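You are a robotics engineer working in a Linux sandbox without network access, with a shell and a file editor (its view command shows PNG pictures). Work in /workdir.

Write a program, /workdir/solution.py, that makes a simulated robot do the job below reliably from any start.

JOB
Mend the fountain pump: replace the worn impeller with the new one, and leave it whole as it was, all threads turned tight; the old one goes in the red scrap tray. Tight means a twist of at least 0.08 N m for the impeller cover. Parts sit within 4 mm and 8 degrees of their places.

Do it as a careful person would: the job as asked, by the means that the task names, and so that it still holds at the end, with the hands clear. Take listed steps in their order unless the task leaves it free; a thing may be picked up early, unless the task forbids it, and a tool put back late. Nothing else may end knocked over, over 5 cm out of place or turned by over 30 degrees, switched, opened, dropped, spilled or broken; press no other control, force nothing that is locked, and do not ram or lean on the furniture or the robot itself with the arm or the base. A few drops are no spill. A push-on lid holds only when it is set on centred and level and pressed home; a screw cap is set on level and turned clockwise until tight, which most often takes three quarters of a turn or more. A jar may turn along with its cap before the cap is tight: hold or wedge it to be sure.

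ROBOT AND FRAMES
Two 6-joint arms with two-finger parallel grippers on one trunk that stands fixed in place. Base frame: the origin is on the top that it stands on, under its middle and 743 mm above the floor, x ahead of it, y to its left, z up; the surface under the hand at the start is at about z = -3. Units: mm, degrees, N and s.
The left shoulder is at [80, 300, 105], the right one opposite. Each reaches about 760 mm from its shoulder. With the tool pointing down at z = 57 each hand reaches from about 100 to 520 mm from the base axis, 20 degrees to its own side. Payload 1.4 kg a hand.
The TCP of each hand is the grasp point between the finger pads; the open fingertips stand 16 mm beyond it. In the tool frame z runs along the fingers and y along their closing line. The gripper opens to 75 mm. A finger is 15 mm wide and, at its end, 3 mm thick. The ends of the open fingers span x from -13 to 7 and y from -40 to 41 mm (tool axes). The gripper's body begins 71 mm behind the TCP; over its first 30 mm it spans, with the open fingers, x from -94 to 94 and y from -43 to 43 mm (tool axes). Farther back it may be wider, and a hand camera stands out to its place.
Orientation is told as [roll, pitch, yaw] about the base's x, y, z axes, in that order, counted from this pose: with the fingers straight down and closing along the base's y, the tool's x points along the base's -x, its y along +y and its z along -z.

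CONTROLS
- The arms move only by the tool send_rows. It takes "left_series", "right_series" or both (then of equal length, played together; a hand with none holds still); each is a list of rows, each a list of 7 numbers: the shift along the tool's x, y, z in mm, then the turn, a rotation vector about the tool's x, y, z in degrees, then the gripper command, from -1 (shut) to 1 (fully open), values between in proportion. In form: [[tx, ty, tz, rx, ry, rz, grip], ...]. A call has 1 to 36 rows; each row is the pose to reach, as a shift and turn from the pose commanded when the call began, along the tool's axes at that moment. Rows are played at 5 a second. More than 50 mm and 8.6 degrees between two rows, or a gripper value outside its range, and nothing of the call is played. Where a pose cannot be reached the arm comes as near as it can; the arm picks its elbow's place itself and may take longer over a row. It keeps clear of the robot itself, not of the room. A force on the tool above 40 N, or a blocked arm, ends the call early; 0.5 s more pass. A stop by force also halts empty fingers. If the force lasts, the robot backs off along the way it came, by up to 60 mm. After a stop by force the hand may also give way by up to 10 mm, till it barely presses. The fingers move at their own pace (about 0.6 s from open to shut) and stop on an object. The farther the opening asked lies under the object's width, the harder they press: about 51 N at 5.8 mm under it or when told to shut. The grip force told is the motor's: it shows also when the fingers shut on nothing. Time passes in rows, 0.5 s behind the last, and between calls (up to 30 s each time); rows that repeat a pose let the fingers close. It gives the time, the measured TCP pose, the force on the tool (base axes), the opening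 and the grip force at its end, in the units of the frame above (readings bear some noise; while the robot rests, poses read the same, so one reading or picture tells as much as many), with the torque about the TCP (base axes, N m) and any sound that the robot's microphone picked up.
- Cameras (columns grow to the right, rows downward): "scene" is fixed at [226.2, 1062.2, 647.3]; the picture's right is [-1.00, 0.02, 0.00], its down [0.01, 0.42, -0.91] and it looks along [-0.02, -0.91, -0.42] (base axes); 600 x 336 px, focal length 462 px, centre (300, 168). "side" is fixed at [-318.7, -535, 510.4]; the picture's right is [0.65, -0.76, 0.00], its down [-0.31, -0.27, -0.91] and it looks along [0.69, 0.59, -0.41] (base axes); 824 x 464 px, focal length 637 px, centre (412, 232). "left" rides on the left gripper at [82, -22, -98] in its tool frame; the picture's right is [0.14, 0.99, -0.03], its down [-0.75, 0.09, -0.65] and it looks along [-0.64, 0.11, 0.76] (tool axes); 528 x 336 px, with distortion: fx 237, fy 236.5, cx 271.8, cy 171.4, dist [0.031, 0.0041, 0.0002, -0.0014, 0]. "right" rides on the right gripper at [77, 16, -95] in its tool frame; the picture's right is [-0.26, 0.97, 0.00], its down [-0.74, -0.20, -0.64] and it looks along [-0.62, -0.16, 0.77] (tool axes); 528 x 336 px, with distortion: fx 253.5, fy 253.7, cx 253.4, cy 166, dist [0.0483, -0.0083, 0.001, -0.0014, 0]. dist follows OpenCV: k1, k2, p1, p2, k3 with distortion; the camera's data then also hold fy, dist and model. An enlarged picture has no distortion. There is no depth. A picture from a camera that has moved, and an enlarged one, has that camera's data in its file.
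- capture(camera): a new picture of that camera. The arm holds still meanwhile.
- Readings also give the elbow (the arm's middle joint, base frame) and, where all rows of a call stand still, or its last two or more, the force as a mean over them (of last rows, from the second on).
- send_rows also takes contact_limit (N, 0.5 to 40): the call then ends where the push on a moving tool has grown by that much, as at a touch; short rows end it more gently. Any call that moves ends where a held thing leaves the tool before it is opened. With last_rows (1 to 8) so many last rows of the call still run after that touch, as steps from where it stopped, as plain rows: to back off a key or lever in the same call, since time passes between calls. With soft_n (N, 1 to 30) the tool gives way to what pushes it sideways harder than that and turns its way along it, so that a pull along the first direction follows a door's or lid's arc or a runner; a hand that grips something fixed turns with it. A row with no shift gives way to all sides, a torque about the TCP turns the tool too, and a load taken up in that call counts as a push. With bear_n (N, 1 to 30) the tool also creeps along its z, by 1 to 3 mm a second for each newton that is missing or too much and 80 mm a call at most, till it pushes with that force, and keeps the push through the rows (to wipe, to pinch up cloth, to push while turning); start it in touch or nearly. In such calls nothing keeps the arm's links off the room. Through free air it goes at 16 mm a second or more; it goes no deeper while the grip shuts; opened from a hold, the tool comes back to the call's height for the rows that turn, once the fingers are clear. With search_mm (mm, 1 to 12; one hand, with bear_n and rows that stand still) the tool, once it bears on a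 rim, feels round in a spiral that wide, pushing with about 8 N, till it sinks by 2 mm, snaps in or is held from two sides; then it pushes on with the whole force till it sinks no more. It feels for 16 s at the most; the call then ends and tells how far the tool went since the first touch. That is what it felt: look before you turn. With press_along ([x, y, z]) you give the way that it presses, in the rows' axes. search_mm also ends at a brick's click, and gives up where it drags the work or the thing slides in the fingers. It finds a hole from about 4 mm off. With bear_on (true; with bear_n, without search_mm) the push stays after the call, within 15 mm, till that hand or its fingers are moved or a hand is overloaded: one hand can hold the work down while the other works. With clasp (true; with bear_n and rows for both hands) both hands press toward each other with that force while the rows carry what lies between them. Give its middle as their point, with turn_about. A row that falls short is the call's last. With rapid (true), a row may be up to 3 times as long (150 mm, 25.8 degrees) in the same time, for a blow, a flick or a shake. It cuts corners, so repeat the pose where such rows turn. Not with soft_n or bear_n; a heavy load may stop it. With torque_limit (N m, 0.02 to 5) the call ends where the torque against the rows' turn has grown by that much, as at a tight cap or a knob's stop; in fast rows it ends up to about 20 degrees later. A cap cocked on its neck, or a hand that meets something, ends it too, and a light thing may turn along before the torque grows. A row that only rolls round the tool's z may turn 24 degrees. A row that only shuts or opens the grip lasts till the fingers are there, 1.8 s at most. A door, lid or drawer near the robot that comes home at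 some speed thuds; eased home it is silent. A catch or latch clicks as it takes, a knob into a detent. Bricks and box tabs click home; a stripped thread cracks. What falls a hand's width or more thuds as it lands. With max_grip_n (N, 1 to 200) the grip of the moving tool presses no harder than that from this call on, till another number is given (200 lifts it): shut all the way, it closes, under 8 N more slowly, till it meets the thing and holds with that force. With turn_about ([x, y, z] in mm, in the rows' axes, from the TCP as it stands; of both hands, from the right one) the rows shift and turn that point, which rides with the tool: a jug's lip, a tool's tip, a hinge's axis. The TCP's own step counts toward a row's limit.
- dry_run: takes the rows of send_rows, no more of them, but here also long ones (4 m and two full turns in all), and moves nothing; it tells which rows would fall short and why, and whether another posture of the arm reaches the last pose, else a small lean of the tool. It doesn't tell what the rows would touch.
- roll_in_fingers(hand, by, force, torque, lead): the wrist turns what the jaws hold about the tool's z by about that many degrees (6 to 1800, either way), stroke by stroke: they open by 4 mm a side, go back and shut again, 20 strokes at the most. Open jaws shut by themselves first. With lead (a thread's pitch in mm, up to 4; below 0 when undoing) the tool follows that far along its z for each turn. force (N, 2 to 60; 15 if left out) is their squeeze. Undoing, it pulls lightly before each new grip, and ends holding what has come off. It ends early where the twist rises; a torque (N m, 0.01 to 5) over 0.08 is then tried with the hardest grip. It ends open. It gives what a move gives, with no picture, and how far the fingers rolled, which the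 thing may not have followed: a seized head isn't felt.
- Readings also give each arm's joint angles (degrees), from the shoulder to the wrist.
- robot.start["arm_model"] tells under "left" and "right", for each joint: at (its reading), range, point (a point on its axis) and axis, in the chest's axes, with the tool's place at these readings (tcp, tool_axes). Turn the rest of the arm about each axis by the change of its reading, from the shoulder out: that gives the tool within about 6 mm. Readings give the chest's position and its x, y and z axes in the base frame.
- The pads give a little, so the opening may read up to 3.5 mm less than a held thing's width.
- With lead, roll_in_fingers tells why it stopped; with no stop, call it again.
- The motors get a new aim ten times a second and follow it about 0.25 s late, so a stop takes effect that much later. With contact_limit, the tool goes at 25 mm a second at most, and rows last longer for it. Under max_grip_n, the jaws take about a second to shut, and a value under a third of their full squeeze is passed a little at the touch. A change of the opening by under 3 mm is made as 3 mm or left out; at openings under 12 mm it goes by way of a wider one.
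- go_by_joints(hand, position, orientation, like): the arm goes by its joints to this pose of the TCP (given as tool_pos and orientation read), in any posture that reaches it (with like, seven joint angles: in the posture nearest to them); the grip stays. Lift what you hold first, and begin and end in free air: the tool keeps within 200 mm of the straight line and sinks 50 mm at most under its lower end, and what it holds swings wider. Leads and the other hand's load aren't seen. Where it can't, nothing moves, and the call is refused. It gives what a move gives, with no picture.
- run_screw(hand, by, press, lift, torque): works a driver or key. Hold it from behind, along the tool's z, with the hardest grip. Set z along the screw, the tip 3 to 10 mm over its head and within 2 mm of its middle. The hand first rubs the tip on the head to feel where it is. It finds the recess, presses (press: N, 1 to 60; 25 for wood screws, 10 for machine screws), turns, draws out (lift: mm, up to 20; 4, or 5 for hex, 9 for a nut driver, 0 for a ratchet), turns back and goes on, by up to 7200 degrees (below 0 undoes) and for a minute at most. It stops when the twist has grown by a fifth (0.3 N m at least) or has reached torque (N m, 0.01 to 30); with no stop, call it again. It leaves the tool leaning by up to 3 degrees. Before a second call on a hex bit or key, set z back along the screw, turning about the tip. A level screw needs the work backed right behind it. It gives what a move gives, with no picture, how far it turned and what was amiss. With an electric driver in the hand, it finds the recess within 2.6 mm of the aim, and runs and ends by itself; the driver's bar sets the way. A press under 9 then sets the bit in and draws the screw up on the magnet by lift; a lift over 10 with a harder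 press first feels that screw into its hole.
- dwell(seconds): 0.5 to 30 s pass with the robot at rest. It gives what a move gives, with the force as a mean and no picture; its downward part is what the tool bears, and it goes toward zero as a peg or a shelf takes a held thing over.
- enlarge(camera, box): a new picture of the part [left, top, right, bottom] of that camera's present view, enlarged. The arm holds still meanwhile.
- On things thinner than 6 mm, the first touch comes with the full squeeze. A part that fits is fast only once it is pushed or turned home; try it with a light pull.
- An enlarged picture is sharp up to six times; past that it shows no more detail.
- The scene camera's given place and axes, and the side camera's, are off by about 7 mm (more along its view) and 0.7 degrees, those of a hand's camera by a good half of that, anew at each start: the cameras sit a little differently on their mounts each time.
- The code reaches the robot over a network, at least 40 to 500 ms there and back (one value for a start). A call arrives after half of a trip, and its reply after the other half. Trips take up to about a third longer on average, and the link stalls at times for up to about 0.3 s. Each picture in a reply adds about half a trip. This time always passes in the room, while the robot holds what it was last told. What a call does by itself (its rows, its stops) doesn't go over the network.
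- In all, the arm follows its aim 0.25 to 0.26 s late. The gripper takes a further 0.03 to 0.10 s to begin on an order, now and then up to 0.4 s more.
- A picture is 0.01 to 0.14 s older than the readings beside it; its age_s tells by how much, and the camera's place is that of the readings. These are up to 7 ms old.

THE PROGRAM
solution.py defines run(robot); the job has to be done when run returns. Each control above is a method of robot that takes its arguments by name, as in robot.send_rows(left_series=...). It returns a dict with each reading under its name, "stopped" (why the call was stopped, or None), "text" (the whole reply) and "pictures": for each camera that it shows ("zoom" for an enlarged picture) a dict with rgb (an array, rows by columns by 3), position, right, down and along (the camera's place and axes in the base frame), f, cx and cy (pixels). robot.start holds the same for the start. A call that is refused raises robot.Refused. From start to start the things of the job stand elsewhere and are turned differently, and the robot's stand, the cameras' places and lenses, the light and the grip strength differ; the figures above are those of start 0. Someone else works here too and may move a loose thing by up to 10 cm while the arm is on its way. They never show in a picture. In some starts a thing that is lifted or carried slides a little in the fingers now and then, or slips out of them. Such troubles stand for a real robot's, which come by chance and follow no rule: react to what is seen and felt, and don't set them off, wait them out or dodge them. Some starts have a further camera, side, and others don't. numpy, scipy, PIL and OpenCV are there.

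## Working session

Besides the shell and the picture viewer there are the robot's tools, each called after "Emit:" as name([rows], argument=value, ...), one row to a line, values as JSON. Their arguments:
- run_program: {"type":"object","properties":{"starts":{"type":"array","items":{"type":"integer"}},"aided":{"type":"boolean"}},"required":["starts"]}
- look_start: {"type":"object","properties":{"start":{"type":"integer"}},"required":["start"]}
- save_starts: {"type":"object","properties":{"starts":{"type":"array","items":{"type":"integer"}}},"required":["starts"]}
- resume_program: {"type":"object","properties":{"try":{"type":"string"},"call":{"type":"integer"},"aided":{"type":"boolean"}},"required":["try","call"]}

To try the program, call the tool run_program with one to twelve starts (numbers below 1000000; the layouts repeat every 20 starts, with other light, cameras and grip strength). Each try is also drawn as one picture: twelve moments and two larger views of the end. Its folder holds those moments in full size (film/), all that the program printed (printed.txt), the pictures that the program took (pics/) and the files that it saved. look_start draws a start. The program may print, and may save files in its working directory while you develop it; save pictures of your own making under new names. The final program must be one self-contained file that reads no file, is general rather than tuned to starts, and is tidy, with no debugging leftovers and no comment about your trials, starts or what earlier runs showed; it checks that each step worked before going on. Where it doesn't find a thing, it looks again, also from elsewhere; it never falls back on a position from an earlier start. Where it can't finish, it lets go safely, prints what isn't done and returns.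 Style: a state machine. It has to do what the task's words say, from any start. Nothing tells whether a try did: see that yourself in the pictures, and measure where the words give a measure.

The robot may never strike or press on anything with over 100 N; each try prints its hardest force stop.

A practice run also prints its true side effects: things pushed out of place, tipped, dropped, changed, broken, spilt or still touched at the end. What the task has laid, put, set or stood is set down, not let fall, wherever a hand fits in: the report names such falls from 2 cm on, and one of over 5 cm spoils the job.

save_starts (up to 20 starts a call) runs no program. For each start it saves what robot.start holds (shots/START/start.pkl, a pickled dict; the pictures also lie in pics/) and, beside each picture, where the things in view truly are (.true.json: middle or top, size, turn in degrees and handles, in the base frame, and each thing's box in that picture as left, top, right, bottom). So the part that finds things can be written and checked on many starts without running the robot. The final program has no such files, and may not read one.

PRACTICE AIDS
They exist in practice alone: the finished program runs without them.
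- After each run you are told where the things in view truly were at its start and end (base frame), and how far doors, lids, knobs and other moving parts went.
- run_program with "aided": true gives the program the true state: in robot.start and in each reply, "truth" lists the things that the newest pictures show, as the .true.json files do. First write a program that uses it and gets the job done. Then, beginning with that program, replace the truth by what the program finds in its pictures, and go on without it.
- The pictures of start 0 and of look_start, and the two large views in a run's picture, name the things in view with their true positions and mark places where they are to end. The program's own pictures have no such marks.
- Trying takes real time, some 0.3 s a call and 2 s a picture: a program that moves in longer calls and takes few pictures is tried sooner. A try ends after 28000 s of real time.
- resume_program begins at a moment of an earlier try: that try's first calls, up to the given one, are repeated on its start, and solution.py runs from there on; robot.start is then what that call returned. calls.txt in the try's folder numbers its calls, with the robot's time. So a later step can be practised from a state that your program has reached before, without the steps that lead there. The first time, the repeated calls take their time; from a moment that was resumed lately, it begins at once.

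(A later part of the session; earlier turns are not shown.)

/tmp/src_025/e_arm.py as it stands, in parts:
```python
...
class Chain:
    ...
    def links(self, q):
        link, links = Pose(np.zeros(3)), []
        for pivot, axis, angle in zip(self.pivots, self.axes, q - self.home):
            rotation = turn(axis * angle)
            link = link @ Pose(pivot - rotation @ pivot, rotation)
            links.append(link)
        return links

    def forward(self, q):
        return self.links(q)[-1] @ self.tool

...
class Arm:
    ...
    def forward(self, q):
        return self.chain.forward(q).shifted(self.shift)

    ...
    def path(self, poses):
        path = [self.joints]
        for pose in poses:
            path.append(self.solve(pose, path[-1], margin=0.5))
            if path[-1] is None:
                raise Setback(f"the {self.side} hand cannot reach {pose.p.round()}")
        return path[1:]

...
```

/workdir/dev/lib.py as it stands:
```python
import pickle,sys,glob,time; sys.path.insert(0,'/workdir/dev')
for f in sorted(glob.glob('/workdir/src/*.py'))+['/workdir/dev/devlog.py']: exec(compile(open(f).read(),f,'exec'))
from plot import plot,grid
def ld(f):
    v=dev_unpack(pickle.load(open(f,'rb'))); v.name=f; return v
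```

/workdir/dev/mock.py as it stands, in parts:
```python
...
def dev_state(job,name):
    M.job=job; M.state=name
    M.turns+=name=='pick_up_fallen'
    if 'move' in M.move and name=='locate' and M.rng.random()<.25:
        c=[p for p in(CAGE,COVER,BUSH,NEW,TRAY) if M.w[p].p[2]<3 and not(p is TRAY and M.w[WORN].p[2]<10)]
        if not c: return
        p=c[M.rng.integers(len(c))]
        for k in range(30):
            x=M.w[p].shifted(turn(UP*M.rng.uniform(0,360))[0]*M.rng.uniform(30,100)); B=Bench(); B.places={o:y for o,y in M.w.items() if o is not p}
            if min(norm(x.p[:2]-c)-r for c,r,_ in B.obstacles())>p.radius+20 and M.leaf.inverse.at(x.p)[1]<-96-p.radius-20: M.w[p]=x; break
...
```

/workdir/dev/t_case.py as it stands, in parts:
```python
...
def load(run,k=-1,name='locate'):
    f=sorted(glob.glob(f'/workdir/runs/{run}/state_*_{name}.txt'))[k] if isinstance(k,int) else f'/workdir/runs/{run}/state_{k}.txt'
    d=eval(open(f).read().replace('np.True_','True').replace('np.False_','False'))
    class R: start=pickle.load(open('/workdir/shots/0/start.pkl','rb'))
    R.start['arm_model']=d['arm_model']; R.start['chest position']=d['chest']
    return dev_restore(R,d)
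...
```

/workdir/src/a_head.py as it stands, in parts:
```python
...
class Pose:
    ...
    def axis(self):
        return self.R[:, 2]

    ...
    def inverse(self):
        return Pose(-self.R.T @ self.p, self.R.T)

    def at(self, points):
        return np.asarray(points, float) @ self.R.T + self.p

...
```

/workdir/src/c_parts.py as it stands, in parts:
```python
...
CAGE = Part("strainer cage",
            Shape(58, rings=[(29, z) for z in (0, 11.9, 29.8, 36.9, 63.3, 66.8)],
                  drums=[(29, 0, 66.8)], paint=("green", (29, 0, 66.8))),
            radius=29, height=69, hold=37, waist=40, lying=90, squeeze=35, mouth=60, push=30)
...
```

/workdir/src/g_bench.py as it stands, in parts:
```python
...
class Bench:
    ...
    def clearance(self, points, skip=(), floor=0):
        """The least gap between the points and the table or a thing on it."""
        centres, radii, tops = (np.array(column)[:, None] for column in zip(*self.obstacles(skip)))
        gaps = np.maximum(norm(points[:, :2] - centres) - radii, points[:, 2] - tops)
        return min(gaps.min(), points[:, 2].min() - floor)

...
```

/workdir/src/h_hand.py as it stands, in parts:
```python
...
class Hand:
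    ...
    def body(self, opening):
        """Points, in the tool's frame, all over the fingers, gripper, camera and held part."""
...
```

Emit:
resume_program(try="027_start69", call=208)

```text
start 69: the program ran to its end; ended at 909 s after 270 calls; force stops 0; side effects: none; picture: runs/029_start69/film.png
truly, at the start (base frame, mm): new impeller middle [162.0, 90.0, 25.0], turned 37.0 degrees; foam ring middle [303.0, 156.0, 114.0], turned -95.0 degrees; impeller cover middle [303.0, 156.0, 95.0], turned -95.0 degrees; strainer cage middle [303.0, 156.0, 101.0], turned -95.0 degrees; red scrap tray top [289.0, -100.0, 4.0], turned -89.0 degrees; pump leaflet middle [598.0, 271.0, 132.0], turned -99.0 degrees; pump motor middle [300.0, 121.0, 48.0], turned -95.0 degrees; scrap tray middle [289.0, -100.0, 14.0], turned -89.0 degrees
truly, at the end (base frame, mm): new impeller middle [162.0, 90.0, 25.0], turned 37.0 degrees; foam ring middle [161.0, -11.0, 48.0], turned -137.0 degrees; impeller cover middle [160.0, -11.0, 28.0], turned -137.0 degrees; strainer cage middle [307.0, 315.0, 34.0], turned -60.0 degrees; worn impeller middle [302.0, 156.0, 57.0], turned -95.0 degrees; red scrap tray top [289.0, -100.0, 4.0], turned -89.0 degrees; pump motor middle [300.0, 121.0, 48.0], turned -95.0 degrees; scrap tray middle [289.0, -100.0, 14.0], turned -89.0 degrees; pump leaflet middle [598.0, 271.0, 132.0], turned -99.0 degrees
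shove_free: neither hand can get at the shaft bush
grip: the shaft bush is no longer where it was
shove_free: neither hand can get at the shaft bush
locate: the shaft bush is nowhere to be seen
locate: the shaft bush is nowhere to be seen
locate: the shaft bush is nowhere to be seen
locate: the shaft bush is nowhere to be seen
Not done: take off the shaft bush.
```

Emit:
resume_program(try="027_start70", call=284)

```text
start 70: the program ran to its end; ended at 689 s after 64 calls; force stops 0; side effects: none; picture: runs/030_start70/film.png
truly, at the start (base frame, mm): new impeller middle [299.0, -70.0, 20.0], turned -138.0 degrees; strainer cage middle [274.0, 73.0, 96.0], turned -78.0 degrees; red scrap tray top [295.0, -181.0, -1.0], turned -76.0 degrees; scrap tray middle [295.0, -181.0, 9.0], turned -76.0 degrees; pump motor middle [281.0, 39.0, 44.0], turned -78.0 degrees; pump leaflet middle [584.0, 24.0, 128.0], turned -79.0 degrees
truly, at the end (base frame, mm): new impeller middle [299.0, -70.0, 20.0], turned -138.0 degrees; shaft bushing middle [155.0, -50.0, 2.0], turned 137.0 degrees; foam ring middle [273.0, 379.0, 43.0], turned -4.0 degrees; impeller cover middle [272.0, 378.0, 24.0], turned -4.0 degrees; strainer cage middle [305.0, 238.0, 30.0], turned -45.0 degrees; worn impeller middle [274.0, 73.0, 52.0], turned -79.0 degrees; red scrap tray top [295.0, -181.0, -1.0], turned -76.0 degrees; scrap tray middle [295.0, -181.0, 9.0], turned -76.0 degrees; pump motor middle [281.0, 39.0, 44.0], turned -79.0 degrees; pump leaflet middle [584.0, 24.0, 128.0], turned -79.0 degrees
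The pump is mended.
```

```bash
cd /workdir; sed -e "s/^    M.turns+=name=='pick_up_fallen'/    M.turns+=name=='pick_up_fallen'\n    if name=='pick_up_fallen': x=M.w[job.part]; print(job.hand.arm.side,x.p.round(),round(heading(x.axis)),job.plan[1],round(Pose(x.p,job.plan[2]@job.plan[0].R.T@x.R).tilt),[s[:2].tolist() for s in job.hand.spots(job.part)])/" dev/mock.py > dev/mock2.py; python3 dev/mock2.py 12 13 drop | cut -c1-200 | head -6
```

```text
12 FAIL 586 2857 57s 4 pick_up_fallen leaf 75 grip y 596  spin 0 33 -17 33 [' bush [236. 412.   8.] 90 -152', ' bush [312. 448.   8.] 90 51'] 12 .0, -40.0], [320.0, 410.0], [360.0, 440.0], [270.0, 380
```

```bash
cd /workdir && grep -v '^~' runs/028_start77/log.txt | grep -v 'q 0.[012]' | grep -vE "STATE (recover|retry|locate)" | cut -c1-135 | awk '{k=$2 $NF; print}' | head -52; echo; grep -v '^~' runs/029_start69/log.txt | grep -vE "STATE (recover|retry|locate)" | head -20 | cut -c1-120
```

```text
  129    fit f129_1_cage q 0.5 at [163.31 143.17  27.32] d [-0.61 -2.01 -2.15] tilt [56.14 11.39]
  132    fit f132_2_cage q 0.43 at [163.28 144.69  30.1 ] d [-0.03  1.52  2.78] tilt [56.25 10.91]
  133    fit f133_3_cage q 0.43 at [163.18 144.75  30.12] d [-0.13  1.58  2.8 ] tilt [56.23 10.98]
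  136    fit f136_4_cage q 0.49 at [163.18 142.82  27.07] d [-0.11 -1.88 -3.02] tilt [56.14 11.36]
  139    fit f139_5_cage q 0.37 at [166.41 146.81  26.11] d [ 3.23  4.   -0.96] tilt [56.35 10.23]
  140    fit f140_6_cage q 0.41 at [163.51 144.88  29.84] d [0.34 2.06 2.77] tilt [56.22 11.06]
  140 STATE shove_free strainer cage t 335.3 cpu 10
  143    fit f143_7_cage q 0.5 at [163.44 142.95  27.34] d [-2.97 -3.86  1.23] tilt [56.13 11.43]
  146    fit f146_8_cage q 0.42 at [163.54 144.62  30.31] d [0.1  1.67 2.96] tilt [56.24 10.97]
  147    fit f147_9_cage q 0.42 at [163.62 144.71  30.15] d [0.18 1.76 2.8 ] tilt [56.24 10.95]
  147 TROUBLE Setback('neither hand can get at the strainer cage') shove_free:1721
  152    fit f152_10_cage q 0.49 at [163.18 143.38  27.46] d [-0.36 -1.24 -2.85] tilt [56.17 11.25]
  155    fit f155_11_cage q 0.41 at [164.34 145.66  29.12] d [1.16 2.28 1.66] tilt [56.24 10.93]
  156    fit f156_12_cage q 0.4 at [163.59 144.92  30.2 ] d [0.41 1.54 2.74] tilt [56.27 10.81]
  159    fit f159_13_cage q 0.49 at [162.97 142.82  27.45] d [-1.38 -2.84 -1.67] tilt [56.16 11.29]
  162    fit f162_14_cage q 0.41 at [163.9  144.93  29.19] d [0.94 2.11 1.75] tilt [56.26 10.83]
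  163    fit f163_15_cage q 0.4 at [163.49 144.51  29.68] d [0.52 1.69 2.23] tilt [56.24 10.96]
  163 STATE shove_free strainer cage t 415.1 cpu 22
  166    fit f166_16_cage q 0.48 at [163.31 142.77  27.09] d [-0.59 -2.16 -2.1 ] tilt [56.15 11.29]
  169    fit f169_17_cage q 0.54 at [164.37 144.97  30.21] d [1.06 2.21 3.12] tilt [56.22 11.03]
  169 TROUBLE Setback('neither hand can get at the strainer cage') shove_free:1721
  174    fit f174_18_cage q 0.52 at [163.5  143.25  27.18] d [-0.87 -1.73 -3.04] tilt [56.16 11.3 ]
  177    fit f177_19_cage q 0.41 at [164.18 145.28  29.3 ] d [0.68 2.04 2.12] tilt [56.25 10.9 ]
  178    fit f178_20_cage q 0.4 at [164.34 145.4   29.14] d [0.84 2.15 1.97] tilt [56.24 10.93]
  181    fit f181_21_cage q 0.51 at [163.15 143.18  27.48] d [-1.03 -2.1  -1.82] tilt [56.18 11.17]
  184    fit f184_22_cage q 0.4 at [164.32 145.52  28.99] d [1.17 2.34 1.51] tilt [56.25 10.9 ]
  185    fit f185_23_cage q 0.4 at [164.4  145.57  28.86] d [1.25 2.39 1.38] tilt [56.24 10.95]
  185 STATE shove_free strainer cage t 491.6 cpu 33
  188    fit f188_24_cage q 0.49 at [163.24 142.9   27.25] d [-1.08 -2.62 -1.74] tilt [56.16 11.29]
  191    fit f191_25_cage q 0.4 at [165.52 146.46  27.47] d [2.28 3.56 0.22] tilt [56.43  9.87]
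  192    fit f192_26_cage q 0.38 at [165.42 146.45  27.59] d [2.18 3.55 0.34] tilt [56.43  9.91]
  192 TROUBLE Setback('neither hand can get at the strainer cage') shove_free:1721
  229    fit f229_48_cage q 0.37 at [164.43 145.07  24.6 ] d [  8.83 -13.14  -4.4 ] tilt [56.37 10.24]
  229    fit f229_49_cage q 0.49 at [158.73 147.04  28.1 ] d [-1.1  -0.81 -0.9 ] tilt [56.27 10.81]
  230    fit f230_54_cage q 0.49 at [158.78 147.02  28.12] d [-2.1   1.85 -0.88] tilt [56.26 10.85]
  230    fit f230_55_cage q 0.31 at [161.9  149.77  28.67] d [ 2.4  -8.66 -0.33] tilt [56.85  5.89]
  236    fit f236_61_cage q 0.3 at [175.66 150.25  69.4 ] d [-5.8  -1.05  0.4 ] tilt [ 6.37 -4.76]
  236    fit f236_62_cage q 0.57 at [225.44 156.5   30.67] d [-0.32 -5.15  1.67] tilt [-56.3  -10.61]
  236    fit f236_63_cage q 0.52 at [159.82 144.19  31.73] d [-2.82  0.41  2.73] tilt [56.31 10.57]
  236    fit f236_65_cage q 0.56 at [225.49 156.43  30.6 ] d [4.03 2.3  1.6 ] tilt [-56.3  -10.58]
  237    fit f237_66_cage q 0.52 at [162.61 142.44  27.93] d [ 1.42 -3.21 -1.07] tilt [56.19 11.17]
  237    fit f237_68_cage q 0.36 at [161.7  145.62  33.03] d [ 1.87 -7.56  4.03] tilt [56.55  7.3 ]
  239    fit f239_71_cage q 0.54 at [226.29 157.17  29.81] d [ 0.86  0.68 -0.86] tilt [-56.31 -10.58]
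  239 STATE pick_up_fallen strainer cage t 611.9 cpu 69
  242    fit f242_72_cage q 0.68 at [227.01 154.93  30.2 ] d [ 0.72 -2.24  0.38] tilt [-56.21 -11.09]
  243    TEXT ['stops so far: 1, the hardest at 47 N', 'stopped in row 9 (left hand): the force on the tool passed its limit at 47 N (t
  243 TROUBLE Setback('the left arm was stopped: stopped in row 9 (left hand): the force on the tool passed its limit at 47 N (the read
  244    TEXT ['stops so far: 1, the hardest at 47 N']
  245    TEXT ['stops so far: 1, the hardest at 47 N']
  246    TEXT ['stops so far: 1, the hardest at 47 N']
  247    fit f247_73_cage q 0.52 at [227.23 156.89  29.63] d [ 0.22  1.96 -0.57] tilt [-56.21 -11.08]
  248    TEXT ['stops so far: 1, the hardest at 47 N']

  213    fit f213_1_bush q 0.81 at [296.2  213.71  -0.85] d [-0.38 -1.84  0.74] tilt [-0.01 -0.02]
  215    fit f215_2_bush q 0.8 at [296.18 213.39  -0.82] d [-0.02 -0.32  0.03] tilt [-0.03 -0.01]
  215 STATE shove_free shaft bush t 385.9 cpu 4
  217    fit f217_3_bush q 0.77 at [296.26 213.23  -1.03] d [ 0.08 -0.16 -0.21] tilt [0. 0.]
  217 TROUBLE Setback('neither hand can get at the shaft bush') shove_free:1721
  221    fit f221_4_bush q 0.77 at [296.26 213.55  -1.16] d [ 0.    0.32 -0.13] tilt [0.02 0.03]
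  223    fit f223_5_bush q 0.79 at [296.25 213.27  -0.95] d [-0.01 -0.28  0.21] tilt [ 0.   -0.02]
  223 STATE grip shaft bush t 398.5 cpu 11
  227    fit f227_6_bush q 0.0 at [290.47 206.09   2.67] d [-5.78 -7.19  3.62] tilt [0. 0.]
  228    fit f228_7_bush q 0.0 at [284.41 200.04   2.67] d [-11.83 -13.24   3.62] tilt [0. 0.]
  228 TROUBLE Setback('the shaft bush is no longer where it was') grip:1739 seize:1305
  232    fit f232_8_bush q 0.76 at [296.16 213.4   -0.92] d [-0.09  0.13  0.03] tilt [-0.01 -0.01]
  234    fit f234_9_bush q 0.79 at [296.02 213.46  -1.09] d [-0.14  0.06 -0.16] tilt [-0.02 -0.03]
  234 STATE shove_free shaft bush t 422.7 cpu 15
  236    fit f236_10_bush q 0.79 at [296.11 213.23  -0.95] d [ 0.09 -0.22  0.14] tilt [-0.06 -0.02]
  236 TROUBLE Setback('neither hand can get at the shaft bush') shove_free:1721
  240    fit f240_11_bush q 0.0 at [291.46 156.91  81.82] d [-3.09 -2.74 -0.18] tilt [0.36 0.16]
  241    fit f241_12_bush q 0.0 at [290.71 157.39  90.05] d [-3.84 -2.26  2.05] tilt [-0.44 -0.13]
  242    fit f242_13_bush q 0.0 at [290.97 157.29  94.55] d [-3.57 -2.37  0.55] tilt [ 0.18 -0.15]
  265    fit f265_14_bush q 0.3 at [ 318.66 -194.62    8.16] d [ 1.05 -0.27  0.16] tilt [57.29  0.56]
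```

View /workdir/runs/028_start77/film.png

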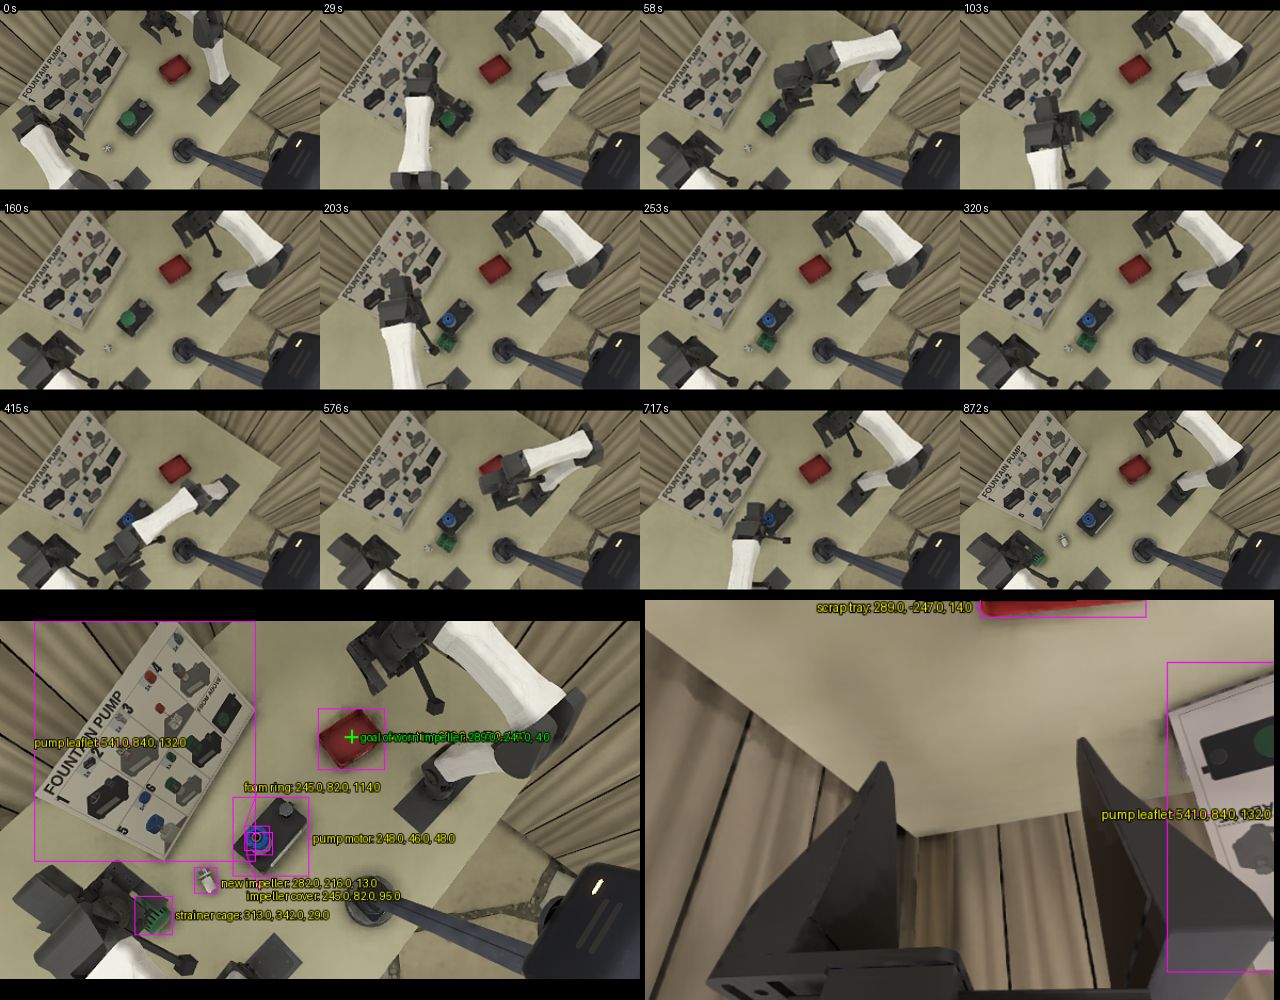

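```bash
cd /workdir && grep -v '^~' runs/028_start77/log.txt | awk '$1>248' | grep -v 'q 0.[012]' | grep -vE "STATE (recover|retry|locate)|so far: 1, the hardest at 47 N'\]" | cut -c1-230 | sed "s/stops so far: 1, the hardest at 47 N//" | head -40 | cut -c1-190; cd dev; cat > /tmp/t.py <<'E'
import sys; sys.path.insert(0,'/workdir/dev')
from t_case import *
for f in sorted(glob.glob('/workdir/runs/028_start77/state_*_recover.txt'))[-3:]:
    j=load('028_start77',f.split('state_')[1][:-4]); a=j.hands[0].arm; q=a.aim+a.offsets; P=a.forward(q); L=a.chain.links(q)
    print(f[-16:],q.round(),P.p.round(),P.axis.round(2),P.R[:,0].round(2),[(l.at(p)+a.shift).round().tolist() for l,p in zip(L,a.chain.pivots)][2:], j.bench.clearance(P.at(j.hands[0].body(75)),[CAGE]))
print([P.inverse.at(l.at(p)+a.shift).round() for l,p in zip(L,a.chain.pivots)])
E
python3 /tmp/t.py
```

```text
  250    fit f250_74_cage q 0.48 at [229.02 157.69  31.47] d [1.79 0.8  1.84] tilt [-56.23 -11.01]
  253    fit f253_75_cage q 0.53 at [227.21 156.88  29.27] d [-1.81 -0.81 -2.2 ] tilt [-56.23 -11.01]
  256    fit f256_76_cage q 0.48 at [228.98 157.82  31.46] d [1.77 0.94 2.19] tilt [-56.22 -11.07]
  256 STATE shove_free strainer cage t 668.6 cpu 75
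  259    fit f259_77_cage q 0.52 at [228.52 156.1   28.58] d [-0.46 -1.73 -2.88] tilt [-56.15 -11.33]
  267    fit f267_79_cage q 0.57 at [281.5  193.49  27.79] d [ 1.3  18.58 -0.78] tilt [-51.87 -24.33]
  269    fit f269_80_cage q 0.62 at [281.47 192.43  28.37] d [-0.02 -1.06  0.58] tilt [-52.13 -23.77]
  269 STATE shove_free strainer cage t 717.0 cpu 82
  271    fit f271_81_cage q 0.67 at [280.29 191.08  28.87] d [-1.19 -1.34  0.5 ] tilt [-52.27 -23.46]
  274 TROUBLE Setback('the left arm fell short of its aim') shove_free:1719 shove:1287 travel:1053 follow:752
  279    fit f279_82_cage q 0.58 at [281.22 193.38  27.63] d [ 0.93  2.29 -1.24] tilt [-51.86 -24.34]
  281    fit f281_83_cage q 0.58 at [280.27 192.22  28.23] d [-0.95 -1.16  0.61] tilt [-52.13 -23.77]
  281 STATE shove_free strainer cage t 743.4 cpu 86
  283    fit f283_84_cage q 0.58 at [281.32 193.1   27.66] d [ 1.04  0.88 -0.57] tilt [-51.9  -24.25]
  308    fit f308_99_cage q 0.53 at [286.37 156.86  25.96] d [ 3.14 -1.93 -3.04] tilt [57.21  3.04]
  308    fit f308_100_cage q 0.58 at [353.02 160.46  26.57] d [ 3.39  1.67 -2.43] tilt [-57.21  -3.08]
  310    fit f310_109_cage q 0.33 at [384.45 161.57  25.57] d [-0.73 -0.04 -3.43] tilt [-57.21  -3.  ]
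  310    fit f310_110_cage q 0.33 at [317.55 158.13  24.89] d [ 6.96 -3.48 -4.11] tilt [57.2   3.14]
  313    fit f313_119_cage q 0.59 at [351.93 160.88  27.43] d [-1.09  0.42  0.86] tilt [-57.21  -3.05]
  313 STATE pick_up_fallen strainer cage t 808.6 cpu 107
  316    fit f316_120_cage q 0.58 at [351.94 160.38  27.79] d [ 0.01 -0.51  0.37] tilt [-57.21  -3.04]
  319    fit f319_121_cage q 0.66 at [351.59 160.06  27.88] d [-0.35 -0.31  0.08] tilt [-57.22  -2.96]
  321   shut on strainer cage 56.4 hand moved [0.31 0.51 0.1 ]
  324    fit f324_122_cage q 0.7 at [350.23 161.16  56.35] d [-0.55 -0.41  0.05] tilt [-57.23  -2.77]
  325    TEXT ['the left forearm leant on something, up to 23 N', 'stops so far: 2, the hardest at 47 N', 'stopped in row 35 (left hand): the arm was blocked (forearm on something outside); 
  325 TROUBLE Setback('the left arm was stopped: stopped in row 35 (left hand): the arm was blocked (forearm on something outside); the commanded pose is now the measured one') pick_up_falle
  326    TEXT ['stops so far: 2, the hardest at 47 N']
  327    TEXT ['stops so far: 2, the hardest at 47 N']
  327 STATE put_aside strainer cage t 837.4 cpu 109
  328    TEXT ['stops so far: 2, the hardest at 47 N']
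  329   spot [300. 340.   0.] 1.0
  330    TEXT ['stops so far: 2, the hardest at 47 N']
  332    fit f332_124_cage q 0.74 at [340.92 347.72  51.5 ] d [ 4.42  0.83 -7.32] tilt [-56.29  -8.88]
  332    fit f332_125_cage q 0.73 at [340.93 347.72  51.49] d [4.43 0.83 0.66] tilt [-56.29  -8.88]
  332    fit f332_126_cage q 0.4 at [337.64 351.03  46.8 ] d [1.15 4.13 3.98] tilt [-55.12 -11.92]
  332    fit f332_127_cage q 0.3 at [339.06 347.51  39.17] d [2.56 0.61 4.35] tilt [-54.24  -8.69]
  332    fit f332_129_cage q 0.74 at [340.93 347.72  51.49] d [ 0.01 -0.   -0.02] tilt [-56.29  -8.88]
  333    TEXT ['stops so far: 2, the hardest at 47 N']
  334    TEXT ['stops so far: 2, the hardest at 47 N']
  335    TEXT ['stops so far: 2, the hardest at 47 N']
_243_recover.txt [ 82. -34. 148.  54. 141.  91.] [179. 152.  71.] [ 0.79 -0.02 -0.61] [-0.59 -0.27 -0.76] [[35.0, 428.0, 321.0], [71.0, 183.0, 278.0], [79.0, 129.0, 214.0], [101.0, 166.0, 184.0]] 4.169645498549279
_274_recover.txt [ 44. -28. 132.  64.  87.  -1.] [160. 188.  93.] [ 0.12 -0.18 -0.98] [-0.68  0.7  -0.21] [[-22.0, 374.0, 336.0], [159.0, 198.0, 337.0], [198.0, 160.0, 273.0], [175.0, 180.0, 231.0]] 29.104019903588714
_325_recover.txt [ 12.  26. 104.  81. 132. -46.] [323. 380.  95.] [-0.23  0.73 -0.64] [-0.23  0.6   0.77] [[186.0, 272.0, 342.0], [408.0, 224.0, 232.0], [404.0, 225.0, 148.0], [363.0, 258.0, 146.0]] 11.269804306065296
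[array([ -10., -281.,   24.]), array([  14., -263.,  -10.]), array([ 156., -157., -206.]), array([  -8.,   34., -221.]), array([ -71.,   28., -166.]), array([ -44.,   -0., -131.])]
```

```bash
cd /workdir && wc -l src/*.py && ls dev && ls runs | tail -20
```

```text
  117 src/a_head.py
   64 src/b_shape.py
  134 src/c_parts.py
  254 src/d_view.py
  227 src/e_arm.py
   64 src/f_eye.py
  117 src/g_bench.py
  547 src/h_hand.py
  335 src/i_job.py
 1859 total
build.py
c_cage.py
c_finger.py
c_hand.py
c_kin.py
c_parts.py
c_tray.py
calib.py
devlog.py
e1.py
e2.py
e3.py
e4.py
e5.py
e6.py
e7.py
e8.py
e9.py
ed.py
jlib.py
kin.py
layouts.py
lib.py
m.py
mock.py
mock2.py
mocks.sh
plot.py
resume.py
resumes.py
review.py
slides.py
t1.py
t2.py
t3.py
t4.py
t_case.py
t_scan.py
t_turn.py
trace.py
vis.py
x1.py
x2.py
x_drop.py
xlib.py
025_start68
025_start71
025_start74
025_start75
026_start62
027_start61
027_start63
027_start64
027_start66
027_start68
027_start69
027_start70
027_start72
027_start73
027_start76
027_start77
027_start79
028_start77
029_start69
030_start70
```

```bash
cd /workdir && cat src/i_job.py
```

```text
# --------------------------------------------------------------------- job

TAKE_OFF, SCRAP, FIT = "take off", "scrap", "fit"
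STEPS = [(TAKE_OFF, CAGE), (TAKE_OFF, COVER), (TAKE_OFF, BUSH), (SCRAP, WORN),
         (FIT, NEW), (FIT, BUSH), (FIT, COVER), (FIT, CAGE)]
PATIENCE = 12   # setbacks that one step may have
REACH = 520     # no hand works farther than this from the foot of its arm
STROKE = 100    # the hand turns the cover between this yaw and its opposite
TIGHT = 0.27    # N m by which the cover's twist has to grow beyond its drag

# Where a hand looks from, round by round: bearing, reach, height and lean.
LOOKOUTS = ([(35, 200, 195, 15)],
            [(0, 150, 135, 3), (65, 150, 135, 3)],
            [(0, 240, 195, 15), (25, 320, 180, 15), (45, 360, 175, 15), (65, 320, 180, 15)])


class Job:
    """The state machine. Each state is a method that returns the next one, or raises Setback."""

    def __init__(self, robot):
        self.link, self.bench = Link(robot), Bench()
        self.hands = [Hand(self.link, side, self.bench) for side in ("left", "right")]
        self.hand = self.hands[0]
        self.steps = list(STEPS)
        self.surveyed = False
        self.setbacks = 0
        self.plan = None
        self.takers = []    # the hands that have to reach the part where it is set down

    def run(self):
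        state = self.survey
        state = getattr(self, getattr(DEV, "first", "survey"))  #DEV
        while state:
            dev_state(self, state.__name__)  #DEV
            try:
                state = state()
            except Exception as trouble:
                print(f"{state.__name__}: {trouble}")
                dev_trouble(trouble)  #DEV
                self.setbacks += 1
                state = self.recover if self.setbacks <= PATIENCE else self.finish

    @property
    def action(self):
        return self.steps[0][0]

    @property
    def part(self):
        return self.steps[0][1]

    # -- finding things

    def use(self, hand):
        """Move the other hand out of this one's way."""
        for other in self.hands:
            if other is not hand:
                other.rest()
        return hand

    def nearest(self, *points):
        return sorted(self.hands, key=lambda hand: max(hand.distance(point) for point in points))

    def look_on_shaft(self, part):
        """The fit of a part that is somewhere along the shaft, or None."""
        seat = self.bench.seat(part)
        hand = self.use(self.nearest(seat.p)[0])
        hand.face(part, Pose(self.bench.mouth(part)))
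        fits = [hand.measure(part, seat.raised(height), 3, 2, 3)
                for height in np.arange(0, part.mouth - part.seat + 3, 6)]
        fit = max(fits, key=lambda fit: fit.quality)
        return fit if fit.quality > FOUND + 0.1 and self.bench.on_shaft(fit.pose) else None

    def look_round(self, part, fallen):
        """The fit of a part, looked for with each hand and from several places, or None."""
        known = self.bench.places.get(part)
        hands = self.nearest(known.p if known else self.hand.arm.foot)
        for lookouts, hand in product(LOOKOUTS, sorted(hands, key=lambda hand: not hand.calibrated)):
            for pose in filter(None, (hand.lookout(*lookout) for lookout in lookouts)):
                self.use(hand).travel(pose)
                fit = hand.spot(part, fallen)
                if fit:
                    return fit
        return None

    def search(self, part):
        loose = self.bench.is_loose(part)
        fit = self.look_on_shaft(part) if loose and self.surveyed and part is self.part else None
        fit = fit or self.look_round(part, fallen=loose and (self.surveyed or self.setbacks > 0))
        if not fit:
            self.setbacks += 2
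            raise Setback(f"the {part.name} is nowhere to be seen")
        self.bench.note(part, fit.pose)
        if part in self.bench.stack and self.surveyed:
            self.find_nozzle()

    def find_nozzle(self):
        """See which way the pump's body lies from its shaft."""
        place = self.bench.places[MOTOR]
        hand = self.use(self.nearest(place.p)[0])
        hand.face(MOTOR)
        place.R = hand.measure(MOTOR, place, 1, rise=0.5).pose.levelled.R

    def find(self, part):
        """Look closely at a part with the working hand, and search for it if it is not where it was."""
        for _ in range(3):
            self.use(self.hand).face(part)
            fit = self.hand.sight(part, 16)
            if fit:
                return fit
            self.search(part)
        raise Setback(f"the {part.name} cannot be made out")

    def way(self):
        """How far the part has to be lifted, and the points that it has to be taken to after that."""
        place, mouth = self.bench.places[self.part], self.bench.mouth(self.part)
        height = mouth[2] + 14 - place.p[2] if self.bench.on_shaft(place) else 30
        tray = self.bench.places[TRAY].p
        if self.action == TAKE_OFF or self.takers:
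            return height, []
        return height, [tray, tray + 45 * UP] if self.action == SCRAP else [mouth + 22 * UP, self.bench.seat(self.part).p]

    def vane_pairs(self, fit):
        """The headings of the opposite vanes to take an impeller by. Of the worn one, only whole ones will do."""
        whole = fit.shown[-24:].reshape(2, 3, 4).mean(2).min(0)
        pairs = heading(fit.pose.R[:, 0]) + 60 * np.argsort(-whole)
        dev_log("  vanes", self.part.name, np.sort(whole)[::-1], (pairs - heading(self.bench.places[MOTOR].R[:, 0])) % 180)  #DEV
        if self.hand.fumbles:
            return pairs[[(self.hand.fumbles - 1) % 3]]
        return pairs if self.part is NEW else pairs[:2]

    def plan_for(self, fit):
        """How the working hand can take the part, as it has just seen it, or None."""
        hand, part = self.hand, self.part
        if fit.pose.upright:
            return hand.plan_grip(part, *self.way(), self.vane_pairs(fit) if part.shape.period else None)
        tray = self.bench.places[TRAY].at(TRAY_FLOOR * UP)
        if part is WORN and not self.takers:
            return hand.plan_turn(part, [tray], [fit.pose.tilt])
        standing = [tilt for tilt in (0, 10, 18, 27) if tilt < 20 or not part.shape.period]
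        standing += [180 - tilt for tilt in standing if part is BUSH]
        lying = [part.lying + more for more in (0, 15, 30)]
        return hand.plan_turn(part, hand.spots(part, *self.takers), standing + lying)

    # -- states

    def survey(self):
        """Find the pump, calibrate both hands on it, then find the other things."""
        for hand in self.hands:
            if not self.bench.places:
                hand.arm.line(Pose(hand.arm.foot + [200, 0, 145], hand.arm.pose.R), step=25)
            hand.rest()
        self.search(CAGE)
        for hand in self.hands:
            if not hand.calibrated:
                self.use(hand).calibrate()
            if not hand.calibrated and self.setbacks < 2:
                raise Setback(f"the {hand.arm.side} hand's views of the pump do not agree")
        drift = np.mean([hand.arm.shift for hand in self.hands], axis=0) * [1, 1, 0]
        for hand in self.hands:
            hand.arm.shift -= drift
        self.bench.note(CAGE, self.bench.places[CAGE].shifted(-drift))
        self.find_nozzle()
        with suppress(Setback):
            self.search(LEAFLET)
        self.search(NEW)
        self.search(TRAY)
        self.surveyed, self.setbacks = True, 0
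        return self.locate

    def locate(self):
        """Find the part of the present step, and choose the hand and the grip for it.

        Where no hand can take it all the way, one passes it to the other by way of the table.
        """
        if self.part not in self.bench.places:
            self.search(self.part)
        for self.takers in ([], self.hands):
            points = self.bench.places[self.part].p, *self.way()[1]
            for self.hand in self.nearest(*points):
                has_room = points[1:] or len(self.hand.spots(self.part)) > 1
                if has_room and max(map(self.hand.distance, points)) < REACH:
                    fit = self.find(self.part)
                    self.plan = self.plan_for(fit)
                    if self.plan:
                        return self.grip if fit.pose.upright else self.pick_up_fallen
        return self.shove_free

    def shove_free(self):
        """Push a loose part out of a place where no grip fits."""
        for self.hand in self.nearest(self.bench.places[self.part].p):
            if self.bench.is_loose(self.part) and self.hand.distance(self.bench.places[self.part].p) < REACH:
                self.find(self.part)
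                plan = self.hand.plan_shove(self.part)
                if plan:
                    self.hand.shove(self.part, *plan)
                    return self.retry
        raise Setback(f"neither hand can get at the {self.part.name}")

    def pick_up_fallen(self):
        """Stand a fallen part up, or lay it so that it can be stood up next. The worn impeller goes in the tray."""
        pose, spot, R = self.plan
        self.hand.seize(self.part, pose)
        self.hand.lift(30)
        if self.bench.in_tray(spot):
            self.hand.set_down(self.find(TRAY).pose.at(TRAY_FLOOR * UP), R)
            return self.check_scrapped
        self.hand.set_down(spot, R)
        self.bench.take(self.part)
        fit = self.hand.spot(self.part, fallen=True)
        if fit:
            self.bench.note(self.part, fit.pose)
        return self.retry

    def grip(self):
        self.hand.seize(self.part, self.plan)
        return self.unscrew if self.part is COVER and self.bench.on_shaft(self.hand.held) else self.lift

    def unscrew(self):
        """Turn the cover back, pulling lightly, until it comes up."""
        hand = self.hand
        for _ in range(8):
            if hand.comes_up(10):
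                hand.twist(-hand.yaw, force=0)
                self.bench.places[COVER] = hand.held
                return self.lift
            hand.regrip(-STROKE)
            for by in (4, 6, 10, *[20] * 6):
                if hand.twist(by, force=-2) > 0.55:
                    break
        raise Setback(f"the {COVER.name} does not come off")

    def lift(self):
        self.hand.lift(self.way()[0])
        if self.action == TAKE_OFF or self.takers:
            return self.put_aside
        return self.scrap if self.action == SCRAP else self.put_on

    def put_aside(self):
        self.use(self.hand).park(*self.takers)
        if not self.hand.sight(self.part, 8):
            raise Setback(f"the {self.part.name} does not stand where it was set down")
        return self.advance if self.action == TAKE_OFF else self.retry

    def scrap(self):
        self.hand.set_down(self.find(TRAY).pose.at(TRAY_FLOOR * UP))
        return self.check_scrapped

    def check_scrapped(self):
        self.find(TRAY)
        if not self.bench.in_tray(WORN.footing((self.hand.sight(WORN, 12) or self.find(WORN)).pose)):
            raise Setback(f"the {WORN.name} is not in the tray")
        return self.advance

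    def put_on(self):
        """Bring the held part over the shaft and start it on, feeling round if it catches."""
        self.find(self.bench.stack[-1])
        self.hand.travel(self.hand.fitting(self.bench.mouth(self.part) + 20 * UP))
        outward = 1.4 * unit((self.hand.held.p - self.hand.arm.foot) * [1, 1, 0])
        for miss in (0 * outward, *(turn(UP * angle) @ outward for angle in (0, 180, 90, 270))):
            if self.hand.thread(miss):
                return self.press_home
        raise Setback(f"the {self.part.name} does not go onto the pump")

    def press_home(self):
        snapped = self.hand.press_home()
        if self.part is CAGE and not snapped:
            if self.hand.comes_up(7):
                raise Setback(f"the {CAGE.name} does not hold")
            self.hand.press_home()
        return self.tighten if self.part is COVER else self.check_seated

    def tighten(self):
        """Turn the cover clockwise, in shorter steps as it stiffens, until it is tight."""
        hand, felt = self.hand, [0.08] * 3
        for _ in range(4):
            while hand.yaw > -STROKE:
                drag = np.percentile(felt, 40)
                felt.append(hand.twist(-2.5 if max(felt[-2:]) > drag + 0.06 else -6, force=4))
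                if felt[-1] > drag + TIGHT:
                    dev_log("  tight", drag, np.array(felt[-12:]))  #DEV
                    return self.check_seated
            hand.regrip(STROKE)
        raise Setback(f"the {COVER.name} does not get tight")

    def check_seated(self):
        self.hand.release()
        seat = self.bench.seat(self.part)
        fit = self.hand.measure(self.part, Pose(seat.p, self.bench.places[self.part].R), 5, 2, 3)
        dev_log("  seated", self.part.name, fit.quality, fit.pose.p - seat.p, fit.pose.tilt)  #DEV
        if fit.quality < FOUND or fit.pose.p[2] > seat.p[2] + 2.2 or fit.pose.tilt > 4:
            raise Setback(f"the {self.part.name} is not down on its seat")
        self.bench.stack.append(self.part)
        self.bench.note(self.part, fit.pose)
        return self.advance

    def advance(self):
        self.steps.pop(0)
        self.setbacks, self.bench.failures = 0, []
        return self.locate if self.steps else self.finish

    def retry(self):
        self.setbacks += 1
        return self.locate if self.setbacks <= PATIENCE else self.finish

    def recover(self):
        """Get clear after a setback. A part that is still held is set down, to be gripped afresh."""
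        for hand in self.hands:
            hand.withdraw()
        if not self.surveyed:
            return self.survey
        if self.hand.part:
            return self.scrap if self.action == SCRAP and self.setbacks < 4 and not self.takers else self.put_aside
        self.bench.distrust(self.part)
        return self.locate

    def finish(self):
        """Leave the hands empty and clear, and tell what is not done."""
        for hand in self.hands:
            with suppress(Exception):
                hand.withdraw()
                if hand.part:
                    hand.park()
            with suppress(Exception):
                if hand.part:
                    hand.lower(hand.resting(hand.part.footing(hand.held) * [1, 1, 0], hand.arm.pose.R), 2)
                    hand.release()
                hand.rest()
        undone = ", ".join(f"{action} the {part.name}" for action, part in self.steps)
        print(f"Not done: {undone}." if undone else "The pump is mended.")


def run(robot):
    Job(robot).run()
```

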